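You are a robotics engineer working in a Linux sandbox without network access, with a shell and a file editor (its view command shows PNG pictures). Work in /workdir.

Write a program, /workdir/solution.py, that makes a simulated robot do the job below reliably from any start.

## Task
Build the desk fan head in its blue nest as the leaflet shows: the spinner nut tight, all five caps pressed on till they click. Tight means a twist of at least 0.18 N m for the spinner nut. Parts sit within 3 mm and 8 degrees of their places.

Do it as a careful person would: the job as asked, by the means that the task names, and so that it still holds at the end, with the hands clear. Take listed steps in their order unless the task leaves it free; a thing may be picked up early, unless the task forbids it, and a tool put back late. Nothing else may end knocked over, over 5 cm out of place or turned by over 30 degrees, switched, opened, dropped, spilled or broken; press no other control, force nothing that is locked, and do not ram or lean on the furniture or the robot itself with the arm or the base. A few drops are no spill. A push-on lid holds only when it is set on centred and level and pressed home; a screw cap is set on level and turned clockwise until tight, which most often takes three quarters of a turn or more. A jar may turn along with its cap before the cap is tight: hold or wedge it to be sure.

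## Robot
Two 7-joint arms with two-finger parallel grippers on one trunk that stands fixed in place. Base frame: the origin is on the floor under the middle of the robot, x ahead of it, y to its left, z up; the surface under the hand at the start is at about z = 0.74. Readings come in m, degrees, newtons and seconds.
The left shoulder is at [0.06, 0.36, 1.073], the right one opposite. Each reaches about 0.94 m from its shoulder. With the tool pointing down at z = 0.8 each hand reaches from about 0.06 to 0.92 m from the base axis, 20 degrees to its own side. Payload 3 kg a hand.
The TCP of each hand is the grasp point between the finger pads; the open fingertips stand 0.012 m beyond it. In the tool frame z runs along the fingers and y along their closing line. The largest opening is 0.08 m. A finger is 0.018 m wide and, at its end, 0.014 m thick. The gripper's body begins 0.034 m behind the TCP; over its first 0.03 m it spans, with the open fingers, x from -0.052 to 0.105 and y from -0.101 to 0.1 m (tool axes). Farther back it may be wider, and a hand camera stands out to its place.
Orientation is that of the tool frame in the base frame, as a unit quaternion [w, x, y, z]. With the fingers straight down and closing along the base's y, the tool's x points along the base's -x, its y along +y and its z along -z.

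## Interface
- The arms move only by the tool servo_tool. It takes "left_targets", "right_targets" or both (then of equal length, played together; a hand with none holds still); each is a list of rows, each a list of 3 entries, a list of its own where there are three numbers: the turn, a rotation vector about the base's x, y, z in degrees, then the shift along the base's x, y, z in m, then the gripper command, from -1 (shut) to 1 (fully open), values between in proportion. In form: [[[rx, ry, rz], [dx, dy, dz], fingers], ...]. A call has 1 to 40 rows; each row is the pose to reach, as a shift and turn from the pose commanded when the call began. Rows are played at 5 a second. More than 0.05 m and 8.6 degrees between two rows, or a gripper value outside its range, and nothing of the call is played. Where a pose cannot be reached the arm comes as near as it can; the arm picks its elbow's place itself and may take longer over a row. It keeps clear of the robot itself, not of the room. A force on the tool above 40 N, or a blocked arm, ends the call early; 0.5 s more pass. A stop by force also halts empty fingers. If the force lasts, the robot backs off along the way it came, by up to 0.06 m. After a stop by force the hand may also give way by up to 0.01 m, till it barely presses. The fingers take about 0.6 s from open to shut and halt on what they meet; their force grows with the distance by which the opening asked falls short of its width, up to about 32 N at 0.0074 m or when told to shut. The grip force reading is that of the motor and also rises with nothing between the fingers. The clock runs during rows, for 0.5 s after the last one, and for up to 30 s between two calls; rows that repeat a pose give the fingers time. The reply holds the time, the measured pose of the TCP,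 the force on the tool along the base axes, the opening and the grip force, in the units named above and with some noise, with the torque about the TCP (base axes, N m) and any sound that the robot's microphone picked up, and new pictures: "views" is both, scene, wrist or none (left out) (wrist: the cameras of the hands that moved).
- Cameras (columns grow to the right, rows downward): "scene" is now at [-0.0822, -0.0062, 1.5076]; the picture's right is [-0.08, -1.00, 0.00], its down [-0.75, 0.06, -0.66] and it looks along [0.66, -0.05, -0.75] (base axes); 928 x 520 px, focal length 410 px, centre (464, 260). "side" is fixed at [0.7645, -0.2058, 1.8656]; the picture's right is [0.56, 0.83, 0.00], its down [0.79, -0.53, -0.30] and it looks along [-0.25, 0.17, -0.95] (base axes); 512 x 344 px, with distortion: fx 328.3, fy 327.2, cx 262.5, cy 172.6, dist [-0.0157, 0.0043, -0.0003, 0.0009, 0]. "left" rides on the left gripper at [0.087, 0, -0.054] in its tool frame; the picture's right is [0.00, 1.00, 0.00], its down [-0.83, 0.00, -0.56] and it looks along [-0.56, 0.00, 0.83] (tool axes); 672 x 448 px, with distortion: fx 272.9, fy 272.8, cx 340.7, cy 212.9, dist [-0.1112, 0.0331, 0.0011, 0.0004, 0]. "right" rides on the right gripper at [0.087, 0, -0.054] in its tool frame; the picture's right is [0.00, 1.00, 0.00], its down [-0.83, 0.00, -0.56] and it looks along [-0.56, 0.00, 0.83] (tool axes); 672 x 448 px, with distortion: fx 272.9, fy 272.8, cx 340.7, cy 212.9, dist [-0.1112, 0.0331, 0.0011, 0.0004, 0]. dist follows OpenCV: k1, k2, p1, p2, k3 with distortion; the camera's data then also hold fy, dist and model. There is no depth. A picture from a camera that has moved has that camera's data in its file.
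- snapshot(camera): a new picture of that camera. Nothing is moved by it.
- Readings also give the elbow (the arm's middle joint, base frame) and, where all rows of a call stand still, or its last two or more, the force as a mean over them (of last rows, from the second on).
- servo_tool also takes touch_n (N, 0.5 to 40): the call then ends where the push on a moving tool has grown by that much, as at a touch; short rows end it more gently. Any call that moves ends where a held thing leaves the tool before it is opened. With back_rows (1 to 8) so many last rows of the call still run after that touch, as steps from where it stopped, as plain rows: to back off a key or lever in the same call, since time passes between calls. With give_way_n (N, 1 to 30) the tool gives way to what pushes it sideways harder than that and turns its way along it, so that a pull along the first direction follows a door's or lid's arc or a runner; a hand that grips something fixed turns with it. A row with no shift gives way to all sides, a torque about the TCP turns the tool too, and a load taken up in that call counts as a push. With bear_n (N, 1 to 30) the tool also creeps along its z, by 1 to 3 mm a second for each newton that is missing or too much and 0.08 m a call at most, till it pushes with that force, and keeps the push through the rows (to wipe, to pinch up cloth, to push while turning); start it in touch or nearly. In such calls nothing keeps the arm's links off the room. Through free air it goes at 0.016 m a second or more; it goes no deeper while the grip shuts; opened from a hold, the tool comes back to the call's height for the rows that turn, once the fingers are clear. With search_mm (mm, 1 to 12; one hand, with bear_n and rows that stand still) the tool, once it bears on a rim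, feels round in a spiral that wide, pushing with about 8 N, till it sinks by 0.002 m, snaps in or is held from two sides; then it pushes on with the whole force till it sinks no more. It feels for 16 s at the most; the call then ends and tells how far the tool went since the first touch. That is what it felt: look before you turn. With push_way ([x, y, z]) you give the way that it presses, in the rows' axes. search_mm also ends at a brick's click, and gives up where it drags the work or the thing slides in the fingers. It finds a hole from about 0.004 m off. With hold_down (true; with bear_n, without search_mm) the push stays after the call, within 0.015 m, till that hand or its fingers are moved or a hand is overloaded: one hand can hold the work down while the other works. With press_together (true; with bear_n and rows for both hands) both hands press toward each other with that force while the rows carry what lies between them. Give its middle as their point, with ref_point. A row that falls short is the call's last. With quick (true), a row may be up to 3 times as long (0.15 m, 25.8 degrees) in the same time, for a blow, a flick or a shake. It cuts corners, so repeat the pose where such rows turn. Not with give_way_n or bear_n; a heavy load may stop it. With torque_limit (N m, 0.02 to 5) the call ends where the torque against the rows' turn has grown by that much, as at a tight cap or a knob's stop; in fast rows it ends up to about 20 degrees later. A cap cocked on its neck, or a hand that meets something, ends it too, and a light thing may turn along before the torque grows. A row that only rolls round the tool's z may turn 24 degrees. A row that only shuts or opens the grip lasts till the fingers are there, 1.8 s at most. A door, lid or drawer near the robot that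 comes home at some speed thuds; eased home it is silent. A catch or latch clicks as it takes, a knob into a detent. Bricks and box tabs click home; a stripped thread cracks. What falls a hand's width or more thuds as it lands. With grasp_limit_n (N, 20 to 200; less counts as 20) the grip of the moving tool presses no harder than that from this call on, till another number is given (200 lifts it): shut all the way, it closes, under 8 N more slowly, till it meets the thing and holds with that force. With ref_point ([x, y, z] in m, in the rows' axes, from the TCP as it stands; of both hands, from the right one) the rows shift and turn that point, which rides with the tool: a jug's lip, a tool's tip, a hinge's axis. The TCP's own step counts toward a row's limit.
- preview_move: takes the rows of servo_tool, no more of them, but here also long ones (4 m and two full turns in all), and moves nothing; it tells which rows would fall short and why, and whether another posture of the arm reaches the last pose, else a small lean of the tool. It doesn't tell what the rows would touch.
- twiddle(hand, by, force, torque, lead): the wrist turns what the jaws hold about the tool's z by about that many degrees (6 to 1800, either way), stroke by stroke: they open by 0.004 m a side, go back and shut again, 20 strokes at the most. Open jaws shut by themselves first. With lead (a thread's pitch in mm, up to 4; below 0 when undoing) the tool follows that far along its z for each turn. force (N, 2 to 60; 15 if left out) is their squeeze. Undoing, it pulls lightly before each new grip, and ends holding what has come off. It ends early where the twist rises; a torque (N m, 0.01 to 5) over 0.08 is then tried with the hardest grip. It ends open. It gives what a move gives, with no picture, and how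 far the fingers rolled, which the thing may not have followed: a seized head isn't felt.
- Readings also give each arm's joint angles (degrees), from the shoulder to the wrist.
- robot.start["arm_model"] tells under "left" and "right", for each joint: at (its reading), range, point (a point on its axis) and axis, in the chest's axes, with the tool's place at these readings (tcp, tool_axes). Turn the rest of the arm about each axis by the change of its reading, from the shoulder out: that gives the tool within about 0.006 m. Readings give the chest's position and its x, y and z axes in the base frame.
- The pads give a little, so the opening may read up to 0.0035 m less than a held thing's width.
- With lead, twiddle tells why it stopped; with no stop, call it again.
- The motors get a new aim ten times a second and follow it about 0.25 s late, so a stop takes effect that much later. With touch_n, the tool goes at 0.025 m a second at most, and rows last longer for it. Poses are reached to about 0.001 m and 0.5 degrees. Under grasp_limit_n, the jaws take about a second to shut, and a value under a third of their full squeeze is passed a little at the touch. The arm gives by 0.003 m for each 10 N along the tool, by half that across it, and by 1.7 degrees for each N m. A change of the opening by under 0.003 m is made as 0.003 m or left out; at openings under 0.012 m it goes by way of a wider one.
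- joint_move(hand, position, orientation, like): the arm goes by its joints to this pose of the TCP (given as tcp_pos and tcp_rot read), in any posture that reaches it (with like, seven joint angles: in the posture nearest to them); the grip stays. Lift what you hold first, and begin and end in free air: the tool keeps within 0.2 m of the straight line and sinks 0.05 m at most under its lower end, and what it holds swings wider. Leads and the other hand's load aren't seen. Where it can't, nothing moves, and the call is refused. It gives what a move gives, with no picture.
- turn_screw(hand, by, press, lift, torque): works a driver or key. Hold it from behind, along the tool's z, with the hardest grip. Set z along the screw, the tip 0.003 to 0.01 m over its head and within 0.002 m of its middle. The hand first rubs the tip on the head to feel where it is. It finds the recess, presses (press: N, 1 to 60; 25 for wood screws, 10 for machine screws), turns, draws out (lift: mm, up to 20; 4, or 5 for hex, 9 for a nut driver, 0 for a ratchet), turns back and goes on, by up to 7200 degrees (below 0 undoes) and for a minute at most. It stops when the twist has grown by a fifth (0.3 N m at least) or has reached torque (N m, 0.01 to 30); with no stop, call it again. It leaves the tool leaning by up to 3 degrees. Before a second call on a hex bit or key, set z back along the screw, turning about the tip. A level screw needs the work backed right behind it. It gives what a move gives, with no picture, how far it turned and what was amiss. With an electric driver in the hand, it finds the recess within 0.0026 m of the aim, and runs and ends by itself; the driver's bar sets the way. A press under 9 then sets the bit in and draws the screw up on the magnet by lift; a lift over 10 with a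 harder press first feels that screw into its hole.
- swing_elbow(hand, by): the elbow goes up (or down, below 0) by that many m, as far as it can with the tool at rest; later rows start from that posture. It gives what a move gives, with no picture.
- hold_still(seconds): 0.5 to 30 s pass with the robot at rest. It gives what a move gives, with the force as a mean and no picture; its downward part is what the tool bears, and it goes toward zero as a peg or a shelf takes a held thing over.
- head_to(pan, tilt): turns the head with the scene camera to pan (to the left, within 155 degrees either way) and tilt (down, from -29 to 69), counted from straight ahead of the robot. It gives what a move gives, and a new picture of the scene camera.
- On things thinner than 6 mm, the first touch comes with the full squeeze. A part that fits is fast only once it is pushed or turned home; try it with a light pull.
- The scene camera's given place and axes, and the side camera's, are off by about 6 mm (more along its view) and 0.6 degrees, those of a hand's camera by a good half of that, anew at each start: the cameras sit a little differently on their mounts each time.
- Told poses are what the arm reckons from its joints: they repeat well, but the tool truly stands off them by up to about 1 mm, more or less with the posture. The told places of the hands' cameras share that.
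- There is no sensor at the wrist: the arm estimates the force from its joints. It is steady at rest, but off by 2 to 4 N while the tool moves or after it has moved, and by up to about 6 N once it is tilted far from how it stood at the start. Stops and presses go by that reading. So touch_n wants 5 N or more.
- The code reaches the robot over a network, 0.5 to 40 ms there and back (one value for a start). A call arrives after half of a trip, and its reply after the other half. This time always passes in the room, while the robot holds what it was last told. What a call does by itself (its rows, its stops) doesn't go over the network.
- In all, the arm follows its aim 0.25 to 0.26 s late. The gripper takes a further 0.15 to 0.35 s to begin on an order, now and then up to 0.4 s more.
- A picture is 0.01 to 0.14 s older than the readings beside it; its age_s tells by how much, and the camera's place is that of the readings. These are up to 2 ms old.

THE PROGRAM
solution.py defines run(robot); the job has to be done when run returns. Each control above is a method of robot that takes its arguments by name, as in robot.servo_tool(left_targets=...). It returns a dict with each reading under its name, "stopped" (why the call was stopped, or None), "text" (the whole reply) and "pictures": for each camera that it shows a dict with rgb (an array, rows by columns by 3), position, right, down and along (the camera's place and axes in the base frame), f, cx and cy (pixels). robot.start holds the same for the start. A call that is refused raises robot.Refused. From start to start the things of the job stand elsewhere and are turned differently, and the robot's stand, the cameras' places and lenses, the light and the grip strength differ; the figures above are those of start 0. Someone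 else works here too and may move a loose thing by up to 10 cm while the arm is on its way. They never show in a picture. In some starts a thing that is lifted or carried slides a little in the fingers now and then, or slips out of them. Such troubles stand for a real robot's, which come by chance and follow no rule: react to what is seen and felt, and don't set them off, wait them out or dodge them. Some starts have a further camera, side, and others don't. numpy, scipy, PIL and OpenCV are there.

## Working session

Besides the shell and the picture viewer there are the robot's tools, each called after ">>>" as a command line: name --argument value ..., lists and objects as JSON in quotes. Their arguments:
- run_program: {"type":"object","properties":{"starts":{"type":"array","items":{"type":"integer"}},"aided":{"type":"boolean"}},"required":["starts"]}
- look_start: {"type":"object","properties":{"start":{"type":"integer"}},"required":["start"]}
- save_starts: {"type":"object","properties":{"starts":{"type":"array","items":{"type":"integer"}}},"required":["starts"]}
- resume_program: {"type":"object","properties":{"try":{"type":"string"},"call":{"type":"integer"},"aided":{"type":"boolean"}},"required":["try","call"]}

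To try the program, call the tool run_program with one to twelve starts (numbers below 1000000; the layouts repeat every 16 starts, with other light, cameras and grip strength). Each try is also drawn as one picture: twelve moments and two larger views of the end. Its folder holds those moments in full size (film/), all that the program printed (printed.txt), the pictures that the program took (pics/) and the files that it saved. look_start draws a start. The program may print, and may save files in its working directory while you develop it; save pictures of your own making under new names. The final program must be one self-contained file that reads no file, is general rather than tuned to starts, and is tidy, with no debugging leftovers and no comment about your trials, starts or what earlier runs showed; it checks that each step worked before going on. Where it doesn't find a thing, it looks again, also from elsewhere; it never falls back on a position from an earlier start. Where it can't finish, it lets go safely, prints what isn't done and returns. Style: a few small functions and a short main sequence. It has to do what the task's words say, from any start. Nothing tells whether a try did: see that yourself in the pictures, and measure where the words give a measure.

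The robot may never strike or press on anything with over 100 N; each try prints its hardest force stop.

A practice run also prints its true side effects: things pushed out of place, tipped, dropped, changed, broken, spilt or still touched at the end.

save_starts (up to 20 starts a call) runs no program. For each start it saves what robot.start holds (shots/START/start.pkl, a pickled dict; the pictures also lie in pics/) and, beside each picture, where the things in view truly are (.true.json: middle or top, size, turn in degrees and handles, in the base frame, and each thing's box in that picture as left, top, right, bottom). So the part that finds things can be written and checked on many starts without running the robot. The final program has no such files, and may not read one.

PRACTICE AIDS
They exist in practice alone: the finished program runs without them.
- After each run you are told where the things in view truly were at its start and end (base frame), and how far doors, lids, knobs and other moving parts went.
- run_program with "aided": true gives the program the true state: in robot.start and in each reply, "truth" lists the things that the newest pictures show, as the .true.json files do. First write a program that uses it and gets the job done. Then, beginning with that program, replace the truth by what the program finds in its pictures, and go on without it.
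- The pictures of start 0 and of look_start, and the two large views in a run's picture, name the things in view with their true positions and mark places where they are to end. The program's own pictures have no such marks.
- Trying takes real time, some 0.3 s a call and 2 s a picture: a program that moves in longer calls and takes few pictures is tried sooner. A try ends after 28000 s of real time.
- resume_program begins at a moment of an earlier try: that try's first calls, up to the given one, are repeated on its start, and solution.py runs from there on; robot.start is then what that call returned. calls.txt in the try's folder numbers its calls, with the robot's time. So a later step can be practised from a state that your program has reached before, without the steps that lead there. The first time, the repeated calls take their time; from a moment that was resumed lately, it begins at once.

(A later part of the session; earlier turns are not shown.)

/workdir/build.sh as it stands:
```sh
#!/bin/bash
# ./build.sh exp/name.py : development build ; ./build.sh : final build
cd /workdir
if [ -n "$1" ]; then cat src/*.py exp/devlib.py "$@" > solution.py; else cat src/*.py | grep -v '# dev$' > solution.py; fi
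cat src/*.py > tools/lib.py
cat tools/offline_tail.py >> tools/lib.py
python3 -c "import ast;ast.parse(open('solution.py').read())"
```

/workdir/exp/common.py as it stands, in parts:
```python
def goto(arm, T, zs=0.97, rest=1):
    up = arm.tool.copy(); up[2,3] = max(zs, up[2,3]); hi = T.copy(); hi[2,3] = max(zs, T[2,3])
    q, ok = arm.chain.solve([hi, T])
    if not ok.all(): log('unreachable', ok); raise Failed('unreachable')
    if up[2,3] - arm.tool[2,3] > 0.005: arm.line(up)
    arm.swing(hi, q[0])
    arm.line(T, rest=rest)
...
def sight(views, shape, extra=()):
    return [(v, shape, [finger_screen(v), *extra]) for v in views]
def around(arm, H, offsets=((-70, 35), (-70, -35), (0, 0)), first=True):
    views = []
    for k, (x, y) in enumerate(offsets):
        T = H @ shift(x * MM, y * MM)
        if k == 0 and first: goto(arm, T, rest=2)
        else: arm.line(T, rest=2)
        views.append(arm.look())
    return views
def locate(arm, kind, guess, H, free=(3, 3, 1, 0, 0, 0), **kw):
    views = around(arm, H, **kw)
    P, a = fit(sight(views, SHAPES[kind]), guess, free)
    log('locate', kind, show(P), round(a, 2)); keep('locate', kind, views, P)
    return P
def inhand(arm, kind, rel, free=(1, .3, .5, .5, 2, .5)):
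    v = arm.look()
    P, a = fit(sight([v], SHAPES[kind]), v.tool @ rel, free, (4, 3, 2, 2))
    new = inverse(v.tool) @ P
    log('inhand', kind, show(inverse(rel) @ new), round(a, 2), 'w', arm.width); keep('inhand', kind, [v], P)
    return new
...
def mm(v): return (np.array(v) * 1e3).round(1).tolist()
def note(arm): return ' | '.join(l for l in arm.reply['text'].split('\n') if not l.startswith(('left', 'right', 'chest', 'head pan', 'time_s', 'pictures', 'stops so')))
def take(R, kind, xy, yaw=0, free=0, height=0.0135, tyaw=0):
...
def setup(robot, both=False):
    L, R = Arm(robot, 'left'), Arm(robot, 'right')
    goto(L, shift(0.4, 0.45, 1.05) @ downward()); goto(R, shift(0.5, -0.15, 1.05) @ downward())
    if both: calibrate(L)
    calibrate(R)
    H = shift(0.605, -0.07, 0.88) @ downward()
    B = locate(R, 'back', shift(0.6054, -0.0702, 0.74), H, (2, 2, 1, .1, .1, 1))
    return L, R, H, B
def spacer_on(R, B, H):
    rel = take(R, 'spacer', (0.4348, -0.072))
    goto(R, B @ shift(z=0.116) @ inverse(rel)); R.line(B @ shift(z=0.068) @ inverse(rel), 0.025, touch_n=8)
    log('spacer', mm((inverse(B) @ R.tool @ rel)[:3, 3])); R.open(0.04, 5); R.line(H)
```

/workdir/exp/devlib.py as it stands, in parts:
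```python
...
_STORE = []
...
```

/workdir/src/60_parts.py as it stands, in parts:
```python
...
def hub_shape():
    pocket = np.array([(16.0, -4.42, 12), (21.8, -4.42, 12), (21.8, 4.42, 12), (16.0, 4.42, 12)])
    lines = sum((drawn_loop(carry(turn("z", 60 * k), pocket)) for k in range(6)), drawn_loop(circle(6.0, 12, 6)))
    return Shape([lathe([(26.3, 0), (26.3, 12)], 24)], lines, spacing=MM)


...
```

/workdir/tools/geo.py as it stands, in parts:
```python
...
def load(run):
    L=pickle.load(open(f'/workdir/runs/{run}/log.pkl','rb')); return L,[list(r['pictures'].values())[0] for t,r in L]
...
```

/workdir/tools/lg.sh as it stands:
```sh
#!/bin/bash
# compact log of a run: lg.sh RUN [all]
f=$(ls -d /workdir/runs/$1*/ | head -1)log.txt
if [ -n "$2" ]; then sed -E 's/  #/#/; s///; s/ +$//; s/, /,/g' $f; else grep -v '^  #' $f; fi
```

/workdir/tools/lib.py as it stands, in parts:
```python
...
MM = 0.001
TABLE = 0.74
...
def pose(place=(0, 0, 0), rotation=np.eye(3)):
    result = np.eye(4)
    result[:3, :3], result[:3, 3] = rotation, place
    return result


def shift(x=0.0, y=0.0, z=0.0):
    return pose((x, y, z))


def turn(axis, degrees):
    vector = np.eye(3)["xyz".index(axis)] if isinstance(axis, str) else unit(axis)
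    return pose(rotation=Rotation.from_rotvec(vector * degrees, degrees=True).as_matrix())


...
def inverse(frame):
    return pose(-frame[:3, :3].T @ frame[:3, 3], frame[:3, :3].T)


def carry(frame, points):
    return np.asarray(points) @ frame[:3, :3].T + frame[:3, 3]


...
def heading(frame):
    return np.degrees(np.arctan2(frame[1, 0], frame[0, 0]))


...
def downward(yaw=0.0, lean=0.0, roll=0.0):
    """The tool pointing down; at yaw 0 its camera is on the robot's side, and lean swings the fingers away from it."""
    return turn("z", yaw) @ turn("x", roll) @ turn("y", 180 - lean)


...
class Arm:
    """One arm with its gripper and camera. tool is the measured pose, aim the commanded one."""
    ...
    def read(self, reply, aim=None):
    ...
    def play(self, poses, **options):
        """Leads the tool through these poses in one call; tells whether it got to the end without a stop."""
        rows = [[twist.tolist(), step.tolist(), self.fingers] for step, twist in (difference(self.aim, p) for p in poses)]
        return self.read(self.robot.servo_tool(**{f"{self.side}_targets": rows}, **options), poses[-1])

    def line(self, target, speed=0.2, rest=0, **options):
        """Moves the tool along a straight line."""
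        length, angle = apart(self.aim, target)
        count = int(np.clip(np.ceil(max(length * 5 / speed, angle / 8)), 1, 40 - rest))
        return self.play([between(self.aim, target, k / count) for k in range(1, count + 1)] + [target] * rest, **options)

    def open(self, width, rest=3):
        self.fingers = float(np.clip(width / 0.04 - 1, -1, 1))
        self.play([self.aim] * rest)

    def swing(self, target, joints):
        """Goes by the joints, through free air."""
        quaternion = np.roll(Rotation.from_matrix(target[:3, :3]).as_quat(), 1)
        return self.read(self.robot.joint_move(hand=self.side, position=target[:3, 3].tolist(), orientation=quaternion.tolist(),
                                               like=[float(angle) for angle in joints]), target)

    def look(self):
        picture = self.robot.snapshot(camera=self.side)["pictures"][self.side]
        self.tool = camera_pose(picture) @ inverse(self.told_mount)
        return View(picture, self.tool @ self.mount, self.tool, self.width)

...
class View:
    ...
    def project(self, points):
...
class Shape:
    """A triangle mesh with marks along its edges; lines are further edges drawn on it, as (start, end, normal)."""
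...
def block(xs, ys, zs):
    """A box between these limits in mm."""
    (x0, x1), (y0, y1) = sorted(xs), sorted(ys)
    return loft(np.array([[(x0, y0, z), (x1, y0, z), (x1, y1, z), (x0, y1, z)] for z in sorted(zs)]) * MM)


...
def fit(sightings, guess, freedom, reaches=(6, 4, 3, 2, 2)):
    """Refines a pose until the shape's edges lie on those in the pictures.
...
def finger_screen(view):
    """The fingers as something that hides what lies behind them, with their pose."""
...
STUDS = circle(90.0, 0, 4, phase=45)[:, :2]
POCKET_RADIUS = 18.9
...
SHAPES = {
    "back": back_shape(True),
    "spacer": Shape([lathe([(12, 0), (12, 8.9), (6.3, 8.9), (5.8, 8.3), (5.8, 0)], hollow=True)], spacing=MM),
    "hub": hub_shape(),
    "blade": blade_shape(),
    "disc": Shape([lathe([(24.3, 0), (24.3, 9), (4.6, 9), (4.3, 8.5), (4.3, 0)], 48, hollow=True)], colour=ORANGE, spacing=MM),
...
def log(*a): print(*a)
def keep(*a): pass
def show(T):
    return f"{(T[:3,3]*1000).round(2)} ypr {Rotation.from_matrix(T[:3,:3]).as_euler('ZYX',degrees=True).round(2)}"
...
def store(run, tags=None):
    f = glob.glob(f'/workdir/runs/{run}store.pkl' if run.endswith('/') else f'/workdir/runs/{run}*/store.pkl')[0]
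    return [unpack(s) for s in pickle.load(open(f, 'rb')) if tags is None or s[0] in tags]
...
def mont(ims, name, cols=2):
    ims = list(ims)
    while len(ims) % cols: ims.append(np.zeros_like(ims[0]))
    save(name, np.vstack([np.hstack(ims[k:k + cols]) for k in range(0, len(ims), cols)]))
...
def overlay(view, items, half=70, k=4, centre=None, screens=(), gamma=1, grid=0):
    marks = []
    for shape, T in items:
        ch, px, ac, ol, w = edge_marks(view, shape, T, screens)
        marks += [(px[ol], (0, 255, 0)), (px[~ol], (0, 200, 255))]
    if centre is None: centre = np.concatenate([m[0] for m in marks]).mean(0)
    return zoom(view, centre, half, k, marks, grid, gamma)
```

>>> run_program --starts '[0]'

```text
start 0: the program ran to its end; ended at 108 s after 83 calls; force stops 0; side effects: none; picture: runs/012_start0/film.png
truly, at the start (base frame, m): spacer ring middle [0.434, -0.072, 0.744], turned -28.0 degrees; impeller hub middle [0.46, -0.312, 0.746], turned 11.0 degrees; fan blade middle [0.483, 0.357, 0.752], turned -51.0 degrees; fan blade middle [0.471, 0.265, 0.769], turned 0.0 degrees; fan blade middle [0.471, 0.215, 0.769], turned 0.0 degrees; fan blade middle [0.471, 0.165, 0.769], turned 0.0 degrees; fan blade middle [0.471, 0.115, 0.769], turned 0.0 degrees; fan blade middle [0.512, -0.211, 0.748], turned 132.0 degrees; clamp disc middle [0.484, -0.549, 0.744], turned -75.0 degrees; rim ring middle [0.705, 0.139, 0.755], turned -102.0 degrees; wire front guard middle [0.685, -0.282, 0.759], turned 89.0 degrees; spinner nut middle [0.468, -0.382, 0.748], turned -65.0 degrees; stud cap middle [0.548, 0.099, 0.747], turned -74.0 degrees; stud cap middle [0.404, -0.192, 0.747], turned 44.0 degrees; stud cap middle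 [0.484, -0.1, 0.747], turned 122.0 degrees; stud cap middle [0.56, -0.311, 0.747], turned 62.0 degrees
truly, at the end (base frame, m): spacer ring middle [0.605, -0.07, 0.802], turned -28.0 degrees; impeller hub middle [0.606, -0.07, 0.823], turned 0.0 degrees; fan blade middle [0.483, 0.357, 0.752], turned -51.0 degrees; fan blade middle [0.471, 0.265, 0.769], turned 0.0 degrees; fan blade middle [0.471, 0.215, 0.769], turned 0.0 degrees; fan blade middle [0.471, 0.165, 0.769], turned 0.0 degrees; fan blade middle [0.471, 0.115, 0.769], turned 0.0 degrees; fan blade middle [0.512, -0.211, 0.748], turned 132.0 degrees; clamp disc middle [0.484, -0.549, 0.744], turned -75.0 degrees; rim ring middle [0.705, 0.139, 0.755], turned -102.0 degrees; wire front guard middle [0.685, -0.282, 0.759], turned 89.0 degrees; spinner nut middle [0.468, -0.382, 0.748], turned -65.0 degrees; stud cap middle [0.548, 0.099, 0.747], turned -74.0 degrees; stud cap middle [0.404, -0.192, 0.747], turned 44.0 degrees; stud cap middle [0.484, -0.1, 0.747], turned 122.0 degrees; stud cap middle [0.56, -0.311, 0.747], turned 62.0 degrees
```

```bash
cd /workdir && tools/lg.sh 012 | sed 's/, /,/g'
```

```text
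mount right [ 85.53   3.32 -54.01] ypr [ 89.91  -0.11 -34.29] 0.9510816329962406
locate back [605.73 -70.11 739.69] ypr [-0.14 -0.11 -0.02] 0.71
locate spacer [435.49 -71.53 739.67] ypr [ 0. -0.  0.] 0.75
inhand spacer [-0.18  0.02 -0.1 ] ypr [ 0.    0.73 -0.04] 0.78 w 0.0231
spacer [0.1,0.1,68.0]
locate hub [ 460.75 -311.78  739.69] ypr [10.52 -0.   -0.  ] 0.85
inhand hub [-0.63 -0.05 -0.13] ypr [ 0.09 -0.14 -0.06] 0.85 w 0.0518
-20 ([-0.1,-0.2,76.9],np.float64(-20.0),[0.3,1.6,2.0],[-0.24,-0.04,0.03],"stopped in row 6 (right hand): the force on the tool changed by as much as was asked; the commanded pose now lies on the row's line,as far along as t")
-10 ([-0.0,-0.2,77.1],np.float64(-10.2),[1.3,-1.2,2.4],[0.03,0.04,0.01],"stopped in row 6 (right hand): the force on the tool changed by as much as was asked; the commanded pose now lies on the row's line,as far along as t")
10 ([0.2,-0.1,77.0],np.float64(10.1),[0.1,0.1,2.2],[-0.09,-0.04,0.03],"stopped in row 6 (right hand): the force on the tool changed by as much as was asked; the commanded pose now lies on the row's line,as far along as t")
20 ([0.1,-0.1,76.8],np.float64(19.8),[1.5,-1.3,1.9],[0.05,0.07,0.01],"stopped in row 6 (right hand): the force on the tool changed by as much as was asked; the commanded pose now lies on the row's line,as far along as t")
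30 ([-0.0,-0.3,73.7],np.float64(29.8),[1.0,-0.4,2.0],[-0.13,0.0,-0.01],'')
0 ([0.0,-0.4,77.2],np.float64(0.1),[0.4,-1.0,1.3],[0.04,0.11,0.01],"stopped in row 6 (right hand): the force on the tool changed by as much as was asked; the commanded pose now lies on the row's line,as far along as t")
5 ([0.1,-0.4,77.2],np.float64(0.1),[-1.1,-2.4,6.1],[0.01,0.12,0.01],'')
10 ([0.2,-0.3,77.2],np.float64(0.1),[-2.7,-2.9,10.0],[0.03,0.13,-0.01],'')
15 ([0.4,-0.2,77.2],np.float64(0.1),[-4.2,-4.4,14.4],[0.02,0.18,0.01],'')
20 ([0.5,-0.1,77.2],np.float64(0.1),[-5.9,-5.2,18.6],[-0.03,0.2,-0.01],'')
25 ([0.9,0.0,76.6],np.float64(0.1),[-5.8,-5.6,24.0],[-0.1,0.2,0.02],'')
30 ([1.1,0.2,76.2],np.float64(0.1),[-7.8,-6.6,29.7],[-0.15,0.26,0.01],'')
inhand hub [-0.34 -0.01  1.01] ypr [-0.1   2.23 -0.08] 0.84 w 0.0516
cpu 0.8864729800000001
```

```bash
cd /workdir && cat >> exp/common.py <<'E'
def hub_on(R, B, H):
    rel = take(R, 'hub', (0.46, -0.312), 10.5, 5, tyaw=-30)
    at = lambda z: B @ shift(z=z * MM) @ turn('z', 30) @ inverse(rel)
    goto(R, at(116)); R.line(at(82), 0.025, touch_n=8); R.line(at(66), 0.01, touch_n=6)
    log('hub', mm((inverse(B) @ R.tool @ rel)[:3, 3]), note(R)[:40]); R.open(0.07, 5); R.line(H); R.open(0.08)
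    return locate(R, 'hub', B @ shift(z=0.0673) @ turn('z', 30), H, (1, 1, 1, .5, .5, 3), first=False)
GRIP = shift(0.009, 0, 0.0145) @ downward()
def blade_from_rack(R, y):
    P = shift(0.4476, y, 0.7623) @ turn('y', 1.5) @ turn('x', -2.3)
    R.open(0.08); rack = (Shape([block((436, 456), (20, 340), (740, 762))]), np.eye(4))
    views = around(R, shift(z=0.04) @ P @ GRIP)
    P, a = fit(sight(views, SHAPES['blade'], [rack]), P, (2, 2, 1, 3, 3, 3)); log('rack blade', show(P), round(a, 2))
    G = P @ GRIP
    R.open(0.024); R.line(shift(z=0.004) @ G, 0.1); R.line(G, 0.01, rest=1)
    R.open(0, 6); rel = inverse(R.tool) @ P; R.line(P @ shift(z=0.015) @ GRIP, 0.02); log('pull', R.force.tolist()); R.line(shift(z=0.05) @ G, rest=2)
    return inhand(R, 'blade', shift(y=-rel[1, 3]) @ rel, (1, .3, 1, 1, 3, 1))
def where(R, F, rel):
    P = inverse(F) @ R.tool @ rel; return mm(P[:3, 3]), np.round(R.force).astype(int).tolist(), note(R)[:16]
E
cat > exp/e4.py <<'E'
def experiment(robot):
    L, R, H, B = setup(robot)
    spacer_on(R, B, H); Hb = hub_on(R, B, H)
    for n, (y, k) in enumerate(((0.115, -1), (0.165, 1), (0.215, 0))):
        rel = blade_from_rack(R, y)
        F = Hb @ turn('z', 60 * k) @ shift(POCKET_RADIUS * MM, 0, 0.012)
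        at = lambda x, y, z: F @ shift(x * MM, y * MM, z * MM) @ inverse(rel)
        goto(R, at(0, 0, 30), rest=2); v = R.look(); keep('hover', v, F, v.tool @ rel)
        trials = [(0, 0)] if n else [(0, 0), (0, 0), (.6, 0), (-.6, 0), (0, .6), (0, -.6), (1.2, 0), (-1.2, 0), (0, 1.2), (0, -1.2), (0, 0)]
        for j, (x, y) in enumerate(trials):
            R.swing(at(x, y, 14), R.joints)
            R.line(at(x, y, -1), 0.01, touch_n=6); out = [where(R, F, rel)]
            if out[0][0][2] > 2:
                t = R.reply['time_s']; R.play([R.aim] * 2, bear_n=8, search_mm=2); R.aim = R.tool; out += [where(R, F, rel), round(R.reply['time_s'] - t)]
            log((x, y), *out)
            if j < len(trials) - 1: R.line(shift(z=0.014 - out[-1 if len(out) == 1 else 1][0][2] * MM) @ R.aim, 0.02)
        inhand(R, 'blade', rel, (1, .3, 1, 1, 3, 1))
        R.open(0.016, 5); keep('open', R.look()); R.line(shift(z=0.04) @ R.aim, 0.05); R.open(0.08)
        locate(R, 'blade', F, R.aim, (1, 1, 2, 3, 3, 3), first=False)
        log('rel', show(inverse(F) @ _STORE[-1][-1]))
E
./build.sh exp/common.py exp/e4.py
```

```text
(no output)
```

>>> run_program --starts '[0]'

```text
start 0: the program ran to its end; ended at 277 s after 199 calls; force stops 1, the hardest at 48 N; side effects: none; picture: runs/013_start0/film.png
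truly, at the start (base frame, m): spacer ring middle [0.434, -0.072, 0.744], turned -28.0 degrees; impeller hub middle [0.46, -0.312, 0.746], turned 11.0 degrees; fan blade middle [0.483, 0.357, 0.752], turned -51.0 degrees; fan blade middle [0.471, 0.265, 0.769], turned 0.0 degrees; fan blade middle [0.471, 0.215, 0.769], turned 0.0 degrees; fan blade middle [0.471, 0.165, 0.769], turned 0.0 degrees; fan blade middle [0.471, 0.115, 0.769], turned 0.0 degrees; fan blade middle [0.512, -0.211, 0.748], turned 132.0 degrees; clamp disc middle [0.484, -0.549, 0.744], turned -75.0 degrees; rim ring middle [0.705, 0.139, 0.755], turned -102.0 degrees; wire front guard middle [0.685, -0.282, 0.759], turned 89.0 degrees; spinner nut middle [0.468, -0.382, 0.748], turned -65.0 degrees; stud cap middle [0.548, 0.099, 0.747], turned -74.0 degrees; stud cap middle [0.404, -0.192, 0.747], turned 44.0 degrees; stud cap middle [0.484, -0.1, 0.747], turned 122.0 degrees; stud cap middle [0.56, -0.311, 0.747], turned 62.0 degrees
truly, at the end (base frame, m): spacer ring middle [0.605, -0.07, 0.802], turned -30.0 degrees; impeller hub middle [0.605, -0.07, 0.813], turned 28.0 degrees; fan blade middle [0.483, 0.357, 0.752], turned -51.0 degrees; fan blade middle [0.471, 0.265, 0.769], turned 0.0 degrees; fan blade middle [0.644, -0.05, 0.824], turned 28.0 degrees; fan blade middle [0.607, -0.026, 0.825], turned 88.0 degrees; fan blade middle [0.643, -0.093, 0.825], turned -32.0 degrees; fan blade middle [0.512, -0.211, 0.748], turned 132.0 degrees; clamp disc middle [0.484, -0.549, 0.744], turned -75.0 degrees; rim ring middle [0.705, 0.139, 0.755], turned -102.0 degrees; wire front guard middle [0.685, -0.282, 0.759], turned 89.0 degrees; spinner nut middle [0.468, -0.382, 0.748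], turned -65.0 degrees; stud cap middle [0.548, 0.099, 0.747], turned -74.0 degrees; stud cap middle [0.404, -0.192, 0.747], turned 44.0 degrees; stud cap middle [0.431, -0.115, 0.747], turned 171.0 degrees; stud cap middle [0.56, -0.311, 0.747], turned 62.0 degrees
```

```bash
cd /workdir && tools/lg.sh 013 | sed 's/, /,/g'
```

```text
mount right [ 85.54   3.31 -54.  ] ypr [ 89.91  -0.11 -34.3 ] 0.9696390240161926
locate back [605.67 -70.02 739.92] ypr [-0.09 -0.06  0.01] 0.81
locate spacer [435.49 -71.43 739.47] ypr [ 0. -0.  0.] 0.72
inhand spacer [0.44 0.05 0.08] ypr [0.   0.56 0.03] 0.75 w 0.0231
spacer [0.1,0.0,67.5]
locate hub [ 460.73 -312.16  739.66] ypr [10.51 -0.   -0.  ] 0.89
inhand hub [-0.27  0.2  -0.17] ypr [-0.05 -0.08 -0.19] 0.9 w 0.0516
hub [0.1,-0.0,66.6] 
locate hub [606.11 -69.86 806.9 ] ypr [30.05 -0.33 -0.02] 0.88
rack blade [448.61 115.38 762.2 ] ypr [-0.21  1.21 -2.15] 0.81
pull [1.5,-1.3,2.3]
inhand blade [-0.56 -0.    0.46] ypr [-0.84  0.89 -0.15] 0.45 w 0.0112
(0,0) ([0.2,0.0,0.0],[1,-2,4],'')
(0,0) ([0.2,-0.1,0.1],[1,-1,3],'')
(0.6,0) ([0.4,0.3,0.2],[-3,-2,1],'stopped in row 8')
(-0.6,0) ([-0.3,0.3,0.3],[0,-1,2],'stopped in row 8')
(0,0.6) ([0.1,0.6,0.3],[-1,-3,1],'')
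(0,-0.6) ([0.3,-0.6,0.2],[1,-2,5],'')
(1.2,0) ([1.2,0.2,9.4],[-1,-1,3],'stopped in row 4') ([0.8,0.3,-0.6],[2,-1,7],'the right tool w') 18
(-1.2,0) ([-0.5,-0.0,10.6],[0,-3,0],'stopped in row 4') ([0.6,0.4,-0.6],[1,-2,3],'the right tool w') 3
(0,1.2) ([0.3,1.2,10.6],[-1,-2,4],'stopped in row 5') ([1.3,-1.1,-0.5],[-1,-1,1],'the right tool w') 5
(0,-1.2) ([0.6,-1.1,-0.4],[2,-1,3],'')
(0,0) ([0.5,-0.1,-0.2],[1,-2,1],'')
inhand blade [-0.15  0.11 -0.16] ypr [ 0.47 -2.35 -0.49] 0.28 w 0.0111
locate blade [622.78 -79.45 818.95] ypr [-28.37   1.3    0.6 ] 0.67
rel [ 0.37  0.07 -0.02] ypr [1.57 1.49 0.33]
rack blade [448.48 165.43 762.3 ] ypr [-0.24  1.5  -2.08] 0.77
pull [0.9,-2.3,0.6]
inhand blade [-0.71 -0.01  0.46] ypr [-0.58  0.51 -0.07] 0.5 w 0.0111
(0,0) ([0.1,-0.2,10.7],[1,-1,3],'stopped in row 5') ([-0.2,1.9,-0.2],[0,0,1],'the right tool w') 7
inhand blade [-0.05  0.16 -0.12] ypr [-0.18  0.9  -0.01] 0.48 w 0.0111
locate blade [604.11 -50.93 819.46] ypr [90.84  1.56  0.17] 0.67
rel [0.06 1.91 0.52] ypr [0.79 1.7  0.47]
rack blade [448.46 215.39 762.59] ypr [-0.16  1.42 -2.12] 0.79
pull [0.1,-0.7,-0.5]
inhand blade [-0.86 -0.01  0.4 ] ypr [-0.73  0.71 -0.32] 0.47 w 0.0111
(0,0) ([-0.1,-0.4,4.5],[-1,-1,2],'stopped in row 7') ([2.5,-1.1,-1.4],[-3,2,6],'the right tool w') 17
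inhand blade [-0.03  0.12 -0.08] ypr [ 0.44  0.15 -0.48] 0.2 w 0.0112
locate blade [623.6  -60.41 818.74] ypr [27.92  3.94  3.68] 0.67
rel [ 1.04 -0.58 -0.28] ypr [-2.13  4.27  3.69]
cpu 1.625303578
```

```bash
cd /workdir && tools/lg.sh 013 all | grep -B3 -A2 "passed its limit" | cut -c1-330; cd tools; cat > t2.py <<'E'
from lib import *
S=store('013'); ims=[]
for s in S:
    if s[0]=='inhand' and s[1]=='blade':
        v=s[2][0]; ims.append(overlay(v,[(SHAPES['blade'],s[3])],(80,60),3,v.project(carry(s[3],(0.012,0,0.004))),[finger_screen(v)]))
for s in S:
    if s[0]=='hover':
        v=s[1]; ims.append(overlay(v,[(SHAPES['blade'],s[3]),(SHAPES['hub'],s[2]@shift(-0.0189,0,-0.012))],(120,90),2,v.project(carry(s[2],(0.0,0,0.015))),[finger_screen(v)]))
mont(ims,'a.png',3)
E
python3 t2.py
```

```text
#23 ser r t27 p[504.4,-107.0,793.5] F[-1.0,0.8,0.7] w80.0
#25 ser r t28 p[434.8,-72.2,793.2] F[1.0,-2.2,1.8] w80.0
locate spacer [435.49 -71.43 739.47] ypr [ 0. -0.  0.] 0.72
#27 ser r t29 p[435.0,-72.1,765.8] F[-0.5,-2.6,4.0] w80.0  stopped in row 2 (right hand): the force on the tool passed its limit at 48 N (the readings are from after the stop); the commanded pose is now the measured one
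#28 ser r t31 p[436.4,-71.2,763.9] F[-7.3,-3.1,30.4] w80.0
#29 ser r t34 p[435.8,-71.4,752.7] F[-0.7,-1.2,2.7] w23.1
```

View /workdir/tmp/a.png

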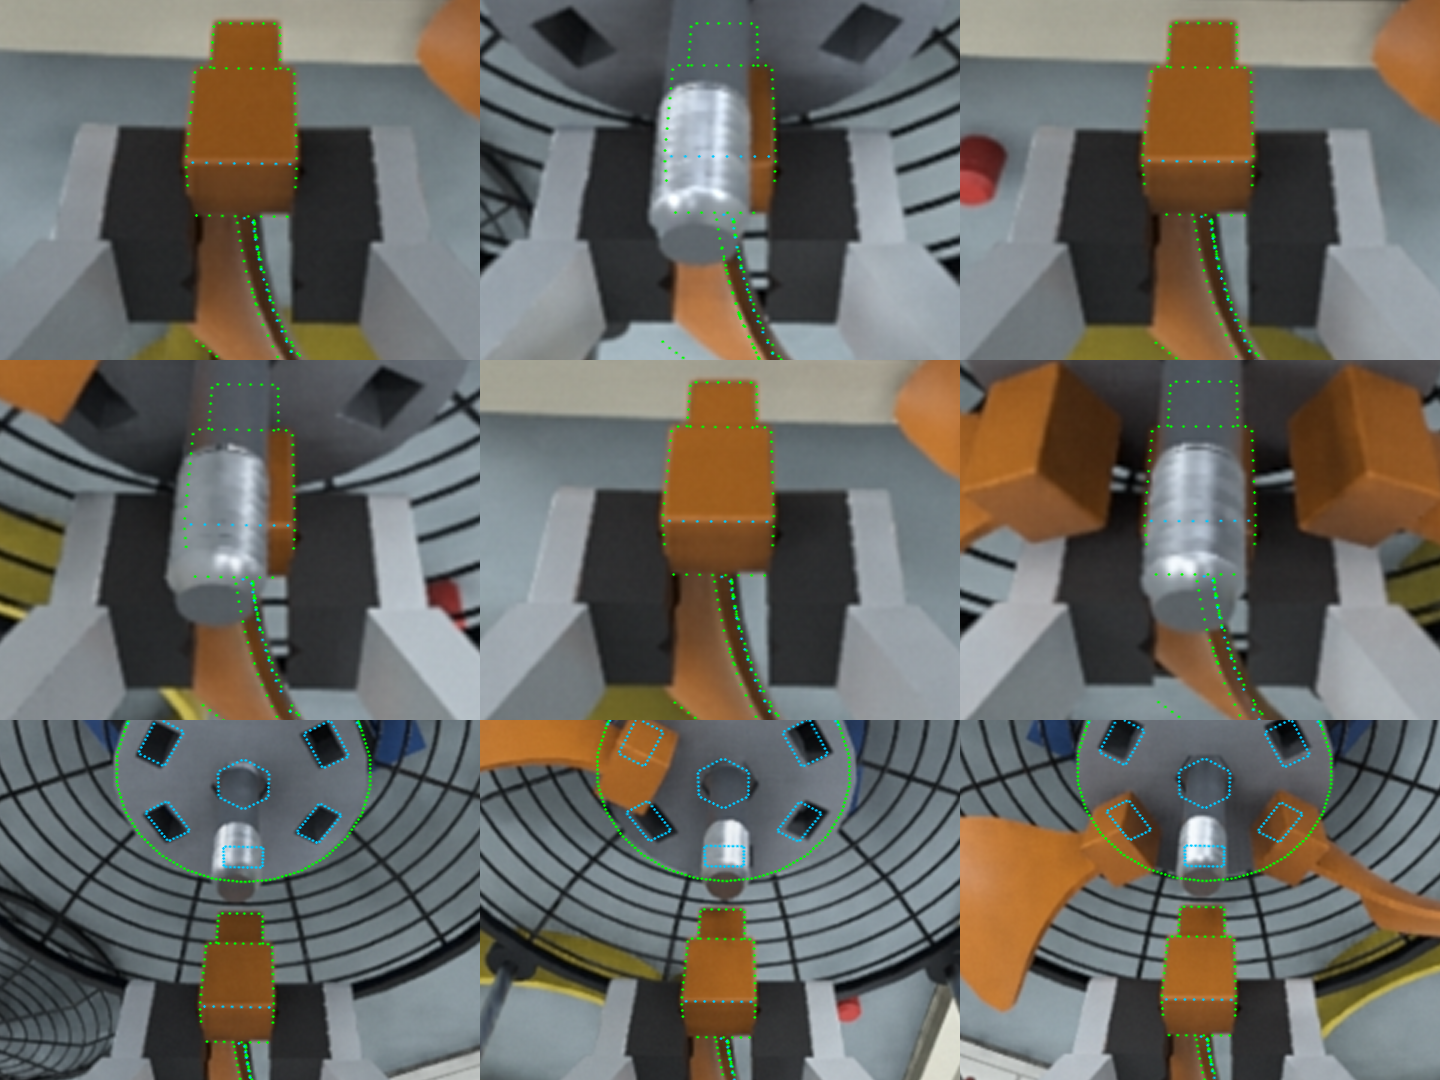

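```bash
cd /workdir && sed -i 's/drawn_loop(circle(6.0, 12, 6))/drawn_loop(circle(6.0, 12, 6, phase=30))/' src/60_parts.py && cat >> exp/common.py <<'E'
def resumed(robot, start=0):
    now = robot.start
    robot.start = pickle.load(open(f'/workdir/shots/{start}/start.pkl', 'rb'))
    L, R = Arm(robot, 'left'), Arm(robot, 'right')
    for a in (L, R): a.read(now); a.fingers = 1.0 if a.width > 0.07 else -1.0
    E = lambda p, e: pose(np.array(p) * MM, Rotation.from_euler('ZYX', e, degrees=True).as_matrix())
    L.mount = E([85.76, 0.8, -51.57], [90.14, 0, -34.29]); R.mount = E([85.54, 3.31, -54.0], [89.91, -0.11, -34.3])
    return L, R, shift(0.605, -0.07, 0.9) @ downward(), shift(0.60567, -0.07005, 0.7398) @ turn('z', -0.1)
E
cat > exp/e5.py <<'E'
def experiment(robot):
    L, R, H, B = resumed(robot)
    rel = take(R, 'disc', (0.484, -0.549))
    at = lambda z, yaw=0: B @ shift(z=z * MM) @ turn('z', yaw) @ inverse(rel)
    goto(R, at(116)); R.line(at(90), 0.015, touch_n=6); log('disc', where(R, B, rel))
    if where(R, B, rel)[0][2] > 96: R.play([R.aim] * 2, bear_n=8, search_mm=2); R.aim = R.tool; log(where(R, B, rel), note(R)); R.line(at(90), 0.015, touch_n=6); log('disc', where(R, B, rel))
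    R.open(0.065, 5); R.line(H)
    rel = take(R, 'nut', (0.4685, -0.3816), height=0.0165, tyaw=0)
    goto(R, at(118, 170)); R.line(at(98, 170), 0.01, touch_n=6); log('nut', where(R, B, rel))
    R.play([R.aim] * 5, bear_n=6); R.aim = R.tool; log('bear', where(R, B, rel))
    for k in range(8):
        ok = R.play([R.aim @ turn('z', 6 * j) for j in range(1, 6)], bear_n=6); R.aim = R.tool
        log('turn', round(heading(inverse(B) @ R.tool @ rel)), where(R, B, rel), R.torque.tolist())
        if abs(R.torque[2]) > 0.3: break
    for k in range(3):
        R.read(robot.twiddle(hand='right', by=720, force=30, torque=0.3, lead=1.25)); log('twiddle', where(R, B, rel), R.torque.tolist(), R.width, note(R))
    R.fingers = 1; R.open(0.08); R.line(H)
    locate(R, 'nut', B @ shift(z=0.102), H, (1, 1, 5, 2, 2, 0), first=False)
E
./build.sh exp/common.py exp/e5.py
```

```text
(no output)
```

>>> resume_program --try "runs/013_start0" --call 198

```text
start 0: the program ran to its end; ended at 494 s after 58 calls; force stops 1, the hardest at 48 N; side effects: none; picture: runs/014_start0/film.png
truly, at the start (base frame, m): spacer ring middle [0.434, -0.072, 0.744], turned -28.0 degrees; impeller hub middle [0.46, -0.312, 0.746], turned 11.0 degrees; fan blade middle [0.483, 0.357, 0.752], turned -51.0 degrees; fan blade middle [0.471, 0.265, 0.769], turned 0.0 degrees; fan blade middle [0.471, 0.215, 0.769], turned 0.0 degrees; fan blade middle [0.471, 0.165, 0.769], turned 0.0 degrees; fan blade middle [0.471, 0.115, 0.769], turned 0.0 degrees; fan blade middle [0.512, -0.211, 0.748], turned 132.0 degrees; clamp disc middle [0.484, -0.549, 0.744], turned -75.0 degrees; rim ring middle [0.705, 0.139, 0.755], turned -102.0 degrees; wire front guard middle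 [0.685, -0.282, 0.759], turned 89.0 degrees; spinner nut middle [0.468, -0.382, 0.748], turned -65.0 degrees; stud cap middle [0.548, 0.099, 0.747], turned -74.0 degrees; stud cap middle [0.404, -0.192, 0.747], turned 44.0 degrees; stud cap middle [0.484, -0.1, 0.747], turned 122.0 degrees; stud cap middle [0.56, -0.311, 0.747], turned 62.0 degrees
truly, at the end (base frame, m): spacer ring middle [0.604, -0.07, 0.802], turned -28.0 degrees; impeller hub middle [0.605, -0.07, 0.813], turned 33.0 degrees; fan blade middle [0.483, 0.357, 0.752], turned -51.0 degrees; fan blade middle [0.471, 0.265, 0.769], turned 0.0 degrees; fan blade middle [0.641, -0.047, 0.826], turned 33.0 degrees; fan blade middle [0.603, -0.027, 0.826], turned 93.0 degrees; fan blade middle [0.643, -0.09, 0.826], turned -27.0 degrees; fan blade middle [0.512, -0.211, 0.748], turned 132.0 degrees; clamp disc middle [0.605, -0.071, 0.837], turned -83.0 degrees; rim ring middle [0.705, 0.139, 0.755], turned -102.0 degrees; wire front guard middle [0.685, -0.282, 0.759], turned 89.0 degrees; spinner nut middle [0.605, -0.07, 0.85], turned 43.0 degrees; stud cap middle [0.548, 0.099, 0.747], turned -74.0 degrees; stud cap middle [0.404, -0.192, 0.747], turned 44.0 degrees; stud cap middle [0.431, -0.115, 0.747], turned 171.0 degrees; stud cap middle [0.56, -0.311, 0.747], turned 62.0 degrees
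```

```bash
cd /workdir && tools/lg.sh 014 | sed 's/, /,/g'; tail -3 runs/013*/calls.txt
```

```text
locate disc [ 484.38 -549.54  739.77] ypr [-0. -0. -0.] 0.86
inhand disc [-0.27  0.04  0.01] ypr [-0.02  0.45 -0.14] 0.84 w 0.0477
disc ([0.6,0.6,94.2],[1,-1,2],'stopped in row 9')
locate nut [ 469.24 -381.76  741.45] ypr [-0. -0. -0.] 0.45
inhand nut [-1.05  0.02 -0.44] ypr [-0.   -0.55 -0.11] 0.4 w 0.0274
nut ([0.8,-0.3,110.5],[2,-4,1],'stopped in row 7')
bear ([0.9,-0.2,110.5],[1,-4,5],'')
turn 140 ([0.6,-0.5,110.4],[1,-4,6],'') [0.09,0.12,0.03]
turn 110 ([-0.5,-1.1,110.3],[-1,-2,5],'') [0.12,0.05,0.08]
turn 80 ([-1.0,-1.0,110.3],[0,-4,7],'') [0.34,0.35,-0.03]
turn 50 ([-1.6,-1.1,110.2],[3,-1,6],'') [0.18,0.19,0.0]
turn 20 ([-1.5,-0.4,110.1],[2,-1,8],'') [-0.04,-0.07,0.02]
turn -10 ([-1.3,0.3,109.9],[3,0,4],'') [-0.09,0.15,0.02]
turn -40 ([-1.1,0.5,109.8],[0,-4,8],'') [-0.16,-0.02,0.0]
turn -70 ([-1.2,0.9,109.8],[0,-3,6],'') [-0.01,0.07,0.07]
twiddle ([-1.2,0.1,108.6],[0,-3,1],'fingers rolled: ') [0.34,0.0,0.02] 0.0424 fingers rolled: 720.0 | strokes: 5
twiddle ([-0.8,1.0,104.9],[-1,2,0],'fingers rolled: ') [-0.43,-0.14,0.03] 0.0435 fingers rolled: 720.0 | strokes: 5
twiddle ([-1.0,-0.2,102.8],[0,1,-1],'fingers rolled: ') [-0.19,0.0,-0.01] 0.0424 fingers rolled: 522.0 | strokes: 5 | stopped: the twist at the wrist rose to the torque asked for
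locate nut [606.14 -69.9  843.05] ypr [-0.1  -2.13 -0.25] 0.45
cpu 0.6580280790000002
197 275.4 s snapshot
198 276.8 s servo_tool
199 276.8 s snapshot
```

```bash
cd /workdir && tail -3 runs/014*/calls.txt && cat > exp/e6.py <<'E'
def experiment(robot):
    L, R, H, B = resumed(robot)
    # ring, by its wall
    P = shift(0.7054, 0.1385, TABLE) @ turn('z', -102.45)
    grip = turn('z', 0) @ shift(0.0826, 0, 0.0297 + 0.002) @ downward(90)
    R.open(0.08)
    views = around(R, shift(*P[:2, 3], 0.86) @ downward(-12), ((-70, 35), (-70, -35), (0, 0), (0, -80)))
    P, a = fit(sight(views, SHAPES['ring']), P, (3, 3, 1, .1, .1, 3)); log('ring', show(P), a); keep('ring', views, P)
    G = P @ grip; R.open(0.03); R.line(shift(z=0.03) @ G); R.line(G, 0.025, rest=1, touch_n=8)
    R.open(0, 6); rel = inverse(R.tool) @ P; R.line(shift(z=0.06) @ G, 0.1, rest=2)
    rel = inhand(R, 'ring', rel, (1.5, 1.5, 1.5, 1.5, 1.5, 1.5))
    at = lambda z, yaw=-90: B @ shift(z=z * MM) @ turn('z', yaw) @ inverse(rel)
    goto(R, at(124), rest=2)
    rel = inhand(R, 'ring', rel, (1.5, 1.5, 1.5, 1.5, 1.5, 1.5))
    R.line(at(122), rest=1); keep('hover', R.look())
    R.line(at(80), 0.01, touch_n=6); log('ring', where(R, B, rel), R.torque.tolist())
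    inhand(R, 'ring', rel, (1.5, 1.5, 1.5, 1.5, 1.5, 1.5))
    R.open(0.012, 5); R.line(shift(z=0.06) @ R.aim, 0.05); R.open(0.08)
    locate(R, 'ring', B @ shift(z=0.0743), shift(z=0.02) @ H, (1, 1, 5, 2, 2, 2))
    # guard, by its boss
    P = shift(0.6851, -0.2819, TABLE) @ turn('z', 88.63 - 90)
    views = around(R, shift(*P[:2, 3], 0.85) @ downward(0), ((-70, 35), (-70, -35), (0, 0)))
    P, a = fit(sight(views, SHAPES['guard']), P, (3, 3, 1, .1, .1, 3)); log('guard', show(P), a); keep('guard', views, P)
    G = P @ shift(z=0.035) @ downward(); R.open(0.05); R.line(shift(z=0.02) @ G); R.line(G, 0.025, rest=1, touch_n=8); log(note(R))
    R.open(0, 6); rel = inverse(R.tool) @ P; R.line(shift(z=0.06) @ G, 0.1, rest=2)
    rel = inhand(R, 'guard', rel, (1.5, .5, 1.5, 1.5, 1.5, 1.5))
    goto(R, at(124, 0), rest=2); keep('hover', R.look())
    R.line(at(103, 0), 0.01, touch_n=6); log('guard', where(R, B, rel), R.torque.tolist())
    R.open(0.05, 5); R.line(shift(z=0.06) @ R.aim, 0.05); R.open(0.08)
    locate(R, 'guard', B @ shift(z=0.104), shift(z=0.03) @ H, (1, 1, 5, 2, 2, 2))
    for kind, xy, spot, top, yaw in (('stud cap', (0.404, -0.192), STUDS[2], 116, 45), ('stud cap', (0.56, -0.311), STUDS[3], 116, -45), ('centre cap', (0.5843, -0.4503), (0, 0), 142, 0)):
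        rel = take(R, kind, xy, height=0.017 if kind == 'stud cap' else 0.0145)
        F = B @ shift(spot[0] * MM, spot[1] * MM)
        at = lambda z: F @ shift(z=z * MM) @ turn('z', yaw) @ inverse(rel)
        goto(R, at(top + 6), rest=2); keep('hover', R.look())
        R.line(at(top - 12), 0.01, touch_n=5); log(kind, where(R, F, rel))
        for f in (5, 10, 15, 20, 25, 30):
            R.play([R.aim] * 8, bear_n=f); log(f, where(R, F, rel)[:2], note(R))
        R.aim = R.tool; inhand(R, kind, rel, (1, .3, 2, 1, 3, 1))
        R.open(R.width + 0.01, 5); R.line(shift(z=0.05) @ R.aim, 0.05); R.open(0.08)
        locate(R, kind, F @ shift(z=(top - 8) * MM), R.aim, (1, 1, 5, 2, 2, 0), first=False)
E
./build.sh exp/common.py exp/e6.py
```

```text
254 492.9 s snapshot
255 494.2 s servo_tool
256 494.2 s snapshot
```

>>> resume_program --try "runs/014_start0" --call 255

```text
start 0: the program ran to its end; ended at 495 s after 1 calls; force stops 0; side effects: none; picture: runs/015_start0/film.png
truly, at the start (base frame, m): spacer ring middle [0.434, -0.072, 0.744], turned -28.0 degrees; impeller hub middle [0.46, -0.312, 0.746], turned 11.0 degrees; fan blade middle [0.483, 0.357, 0.752], turned -51.0 degrees; fan blade middle [0.471, 0.265, 0.769], turned 0.0 degrees; fan blade middle [0.471, 0.215, 0.769], turned 0.0 degrees; fan blade middle [0.471, 0.165, 0.769], turned 0.0 degrees; fan blade middle [0.471, 0.115, 0.769], turned 0.0 degrees; fan blade middle [0.512, -0.211, 0.748], turned 132.0 degrees; clamp disc middle [0.484, -0.549, 0.744], turned -75.0 degrees; rim ring middle [0.705, 0.139, 0.755], turned -102.0 degrees; wire front guard middle [0.685, -0.282, 0.759], turned 89.0 degrees; spinner nut middle [0.468, -0.382, 0.748], turned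 -65.0 degrees; stud cap middle [0.548, 0.099, 0.747], turned -74.0 degrees; stud cap middle [0.404, -0.192, 0.747], turned 44.0 degrees; stud cap middle [0.484, -0.1, 0.747], turned 122.0 degrees; stud cap middle [0.56, -0.311, 0.747], turned 62.0 degrees
truly, at the end (base frame, m): impeller hub middle [0.605, -0.07, 0.813], turned 33.0 degrees; fan blade middle [0.483, 0.357, 0.752], turned -51.0 degrees; fan blade middle [0.471, 0.265, 0.769], turned 0.0 degrees; fan blade middle [0.641, -0.047, 0.826], turned 33.0 degrees; fan blade middle [0.603, -0.027, 0.826], turned 93.0 degrees; fan blade middle [0.643, -0.09, 0.826], turned -27.0 degrees; fan blade middle [0.512, -0.211, 0.748], turned 132.0 degrees; clamp disc middle [0.605, -0.071, 0.837], turned -83.0 degrees; rim ring middle [0.705, 0.139, 0.755], turned -102.0 degrees; wire front guard middle [0.685, -0.282, 0.759], turned 89.0 degrees; spinner nut middle [0.605, -0.07, 0.85], turned 43.0 degrees; stud cap middle [0.548, 0.099, 0.747], turned -74.0 degrees; stud cap middle [0.404, -0.192, 0.747], turned 44.0 degrees; stud cap middle [0.431, -0.115, 0.747], turned 171.0 degrees; stud cap middle [0.56, -0.311, 0.747], turned 62.0 degrees; centre cap middle [0.584, -0.45, 0.745], turned -148.0 degrees
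e "solution.py", line 552, in run
    experiment(Recorder(robot))
    ~~~~~~~~~~^^^^^^^^^^^^^^^^^
  File "solution.py", line 652, in experiment
    views = around(R, shift(*P[:2, 3], 0.86) @ downward(-12), ((-70, 35), (-70, -35), (0, 0), (0, -80)))
  File "solution.py", line 576, in around
    if k == 0 and first: goto(arm, T, rest=2)
                         ~~~~^^^^^^^^^^^^^^^^
  File "solution.py", line 560, in goto
    if not ok.all(): log('unreachable', ok); raise Failed('unreachable')
                                             ^^^^^^^^^^^^^^^^^^^^^^^^^^^
<run_path>.Failed: unreachable
```

```bash
cd /workdir && tools/lg.sh 015 | sed 's/, /,/g'
```

```text
unreachable [False False]
Traceback (most recent call last):
  File "solution.py",line 552,in run
    experiment(Recorder(robot))
    ~~~~~~~~~~^^^^^^^^^^^^^^^^^
  File "solution.py",line 652,in experiment
    views = around(R,shift(*P[:2,3],0.86) @ downward(-12),((-70,35),(-70,-35),(0,0),(0,-80)))
  File "solution.py",line 576,in around
    if k == 0 and first: goto(arm,T,rest=2)
                         ~~~~^^^^^^^^^^^^^^^^
  File "solution.py",line 560,in goto
    if not ok.all(): log('unreachable',ok); raise Failed('unreachable')
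                                             ^^^^^^^^^^^^^^^^^^^^^^^^^^^
<run_path>.Failed: unreachable

cpu 0.0340744300000001
```

```bash
cd /workdir && python3 - <<'E'
s=open('exp/e6.py').read()
s=s.replace("shift(*P[:2, 3], 0.86) @ downward(-12), ((-70, 35), (-70, -35), (0, 0), (0, -80))","shift(0.67, 0.07, 0.88) @ downward(40, 15), ((0, 35), (0, -35), (50, 0))")
s=s.replace("at = lambda z, yaw=-90:","at = lambda z, yaw=-90:").replace("shift(*P[:2, 3], 0.85) @ downward(0)","shift(*P[:2, 3], 0.85) @ downward(0)")
open('exp/e6.py','w').write(s)
E
./build.sh exp/common.py exp/e6.py
```

```text
(no output)
```

>>> resume_program --try "runs/014_start0" --call 255

```text
start 0: the program ran to its end; ended at 704 s after 169 calls; force stops 0; side effects: none; picture: runs/016_start0/film.png
truly, at the start (base frame, m): spacer ring middle [0.434, -0.072, 0.744], turned -28.0 degrees; impeller hub middle [0.46, -0.312, 0.746], turned 11.0 degrees; fan blade middle [0.483, 0.357, 0.752], turned -51.0 degrees; fan blade middle [0.471, 0.265, 0.769], turned 0.0 degrees; fan blade middle [0.471, 0.215, 0.769], turned 0.0 degrees; fan blade middle [0.471, 0.165, 0.769], turned 0.0 degrees; fan blade middle [0.471, 0.115, 0.769], turned 0.0 degrees; fan blade middle [0.512, -0.211, 0.748], turned 132.0 degrees; clamp disc middle [0.484, -0.549, 0.744], turned -75.0 degrees; rim ring middle [0.705, 0.139, 0.755], turned -102.0 degrees; wire front guard middle [0.685, -0.282, 0.759], turned 89.0 degrees; spinner nut middle [0.468, -0.382, 0.748], turned -65.0 degrees; stud cap middle [0.548, 0.099, 0.747], turned -74.0 degrees; stud cap middle [0.404, -0.192, 0.747], turned 44.0 degrees; stud cap middle [0.484, -0.1, 0.747], turned 122.0 degrees; stud cap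 middle [0.56, -0.311, 0.747], turned 62.0 degrees
truly, at the end (base frame, m): impeller hub middle [0.605, -0.07, 0.813], turned 31.0 degrees; fan blade middle [0.483, 0.357, 0.752], turned -51.0 degrees; fan blade middle [0.471, 0.265, 0.769], turned 0.0 degrees; fan blade middle [0.642, -0.047, 0.826], turned 31.0 degrees; fan blade middle [0.604, -0.027, 0.826], turned 92.0 degrees; fan blade middle [0.643, -0.091, 0.826], turned -29.0 degrees; fan blade middle [0.512, -0.211, 0.748], turned 132.0 degrees; clamp disc middle [0.605, -0.07, 0.837], turned -84.0 degrees; rim ring middle [0.705, 0.139, 0.755], turned -102.0 degrees; wire front guard middle [0.605, -0.069, 0.858], turned 90.0 degrees; spinner nut middle [0.605, -0.07, 0.85], turned 42.0 degrees; stud cap middle [0.548, 0.099, 0.747], turned -74.0 degrees; stud cap middle [0.541, -0.134, 0.855], turned 88.0 degrees; stud cap middle [0.431, -0.115, 0.747], turned 171.0 degrees; stud cap middle [0.669, -0.134, 0.855], turned 23.0 degrees; centre cap middle [0.605, -0.069, 0.877], turned -148.0 degrees
```

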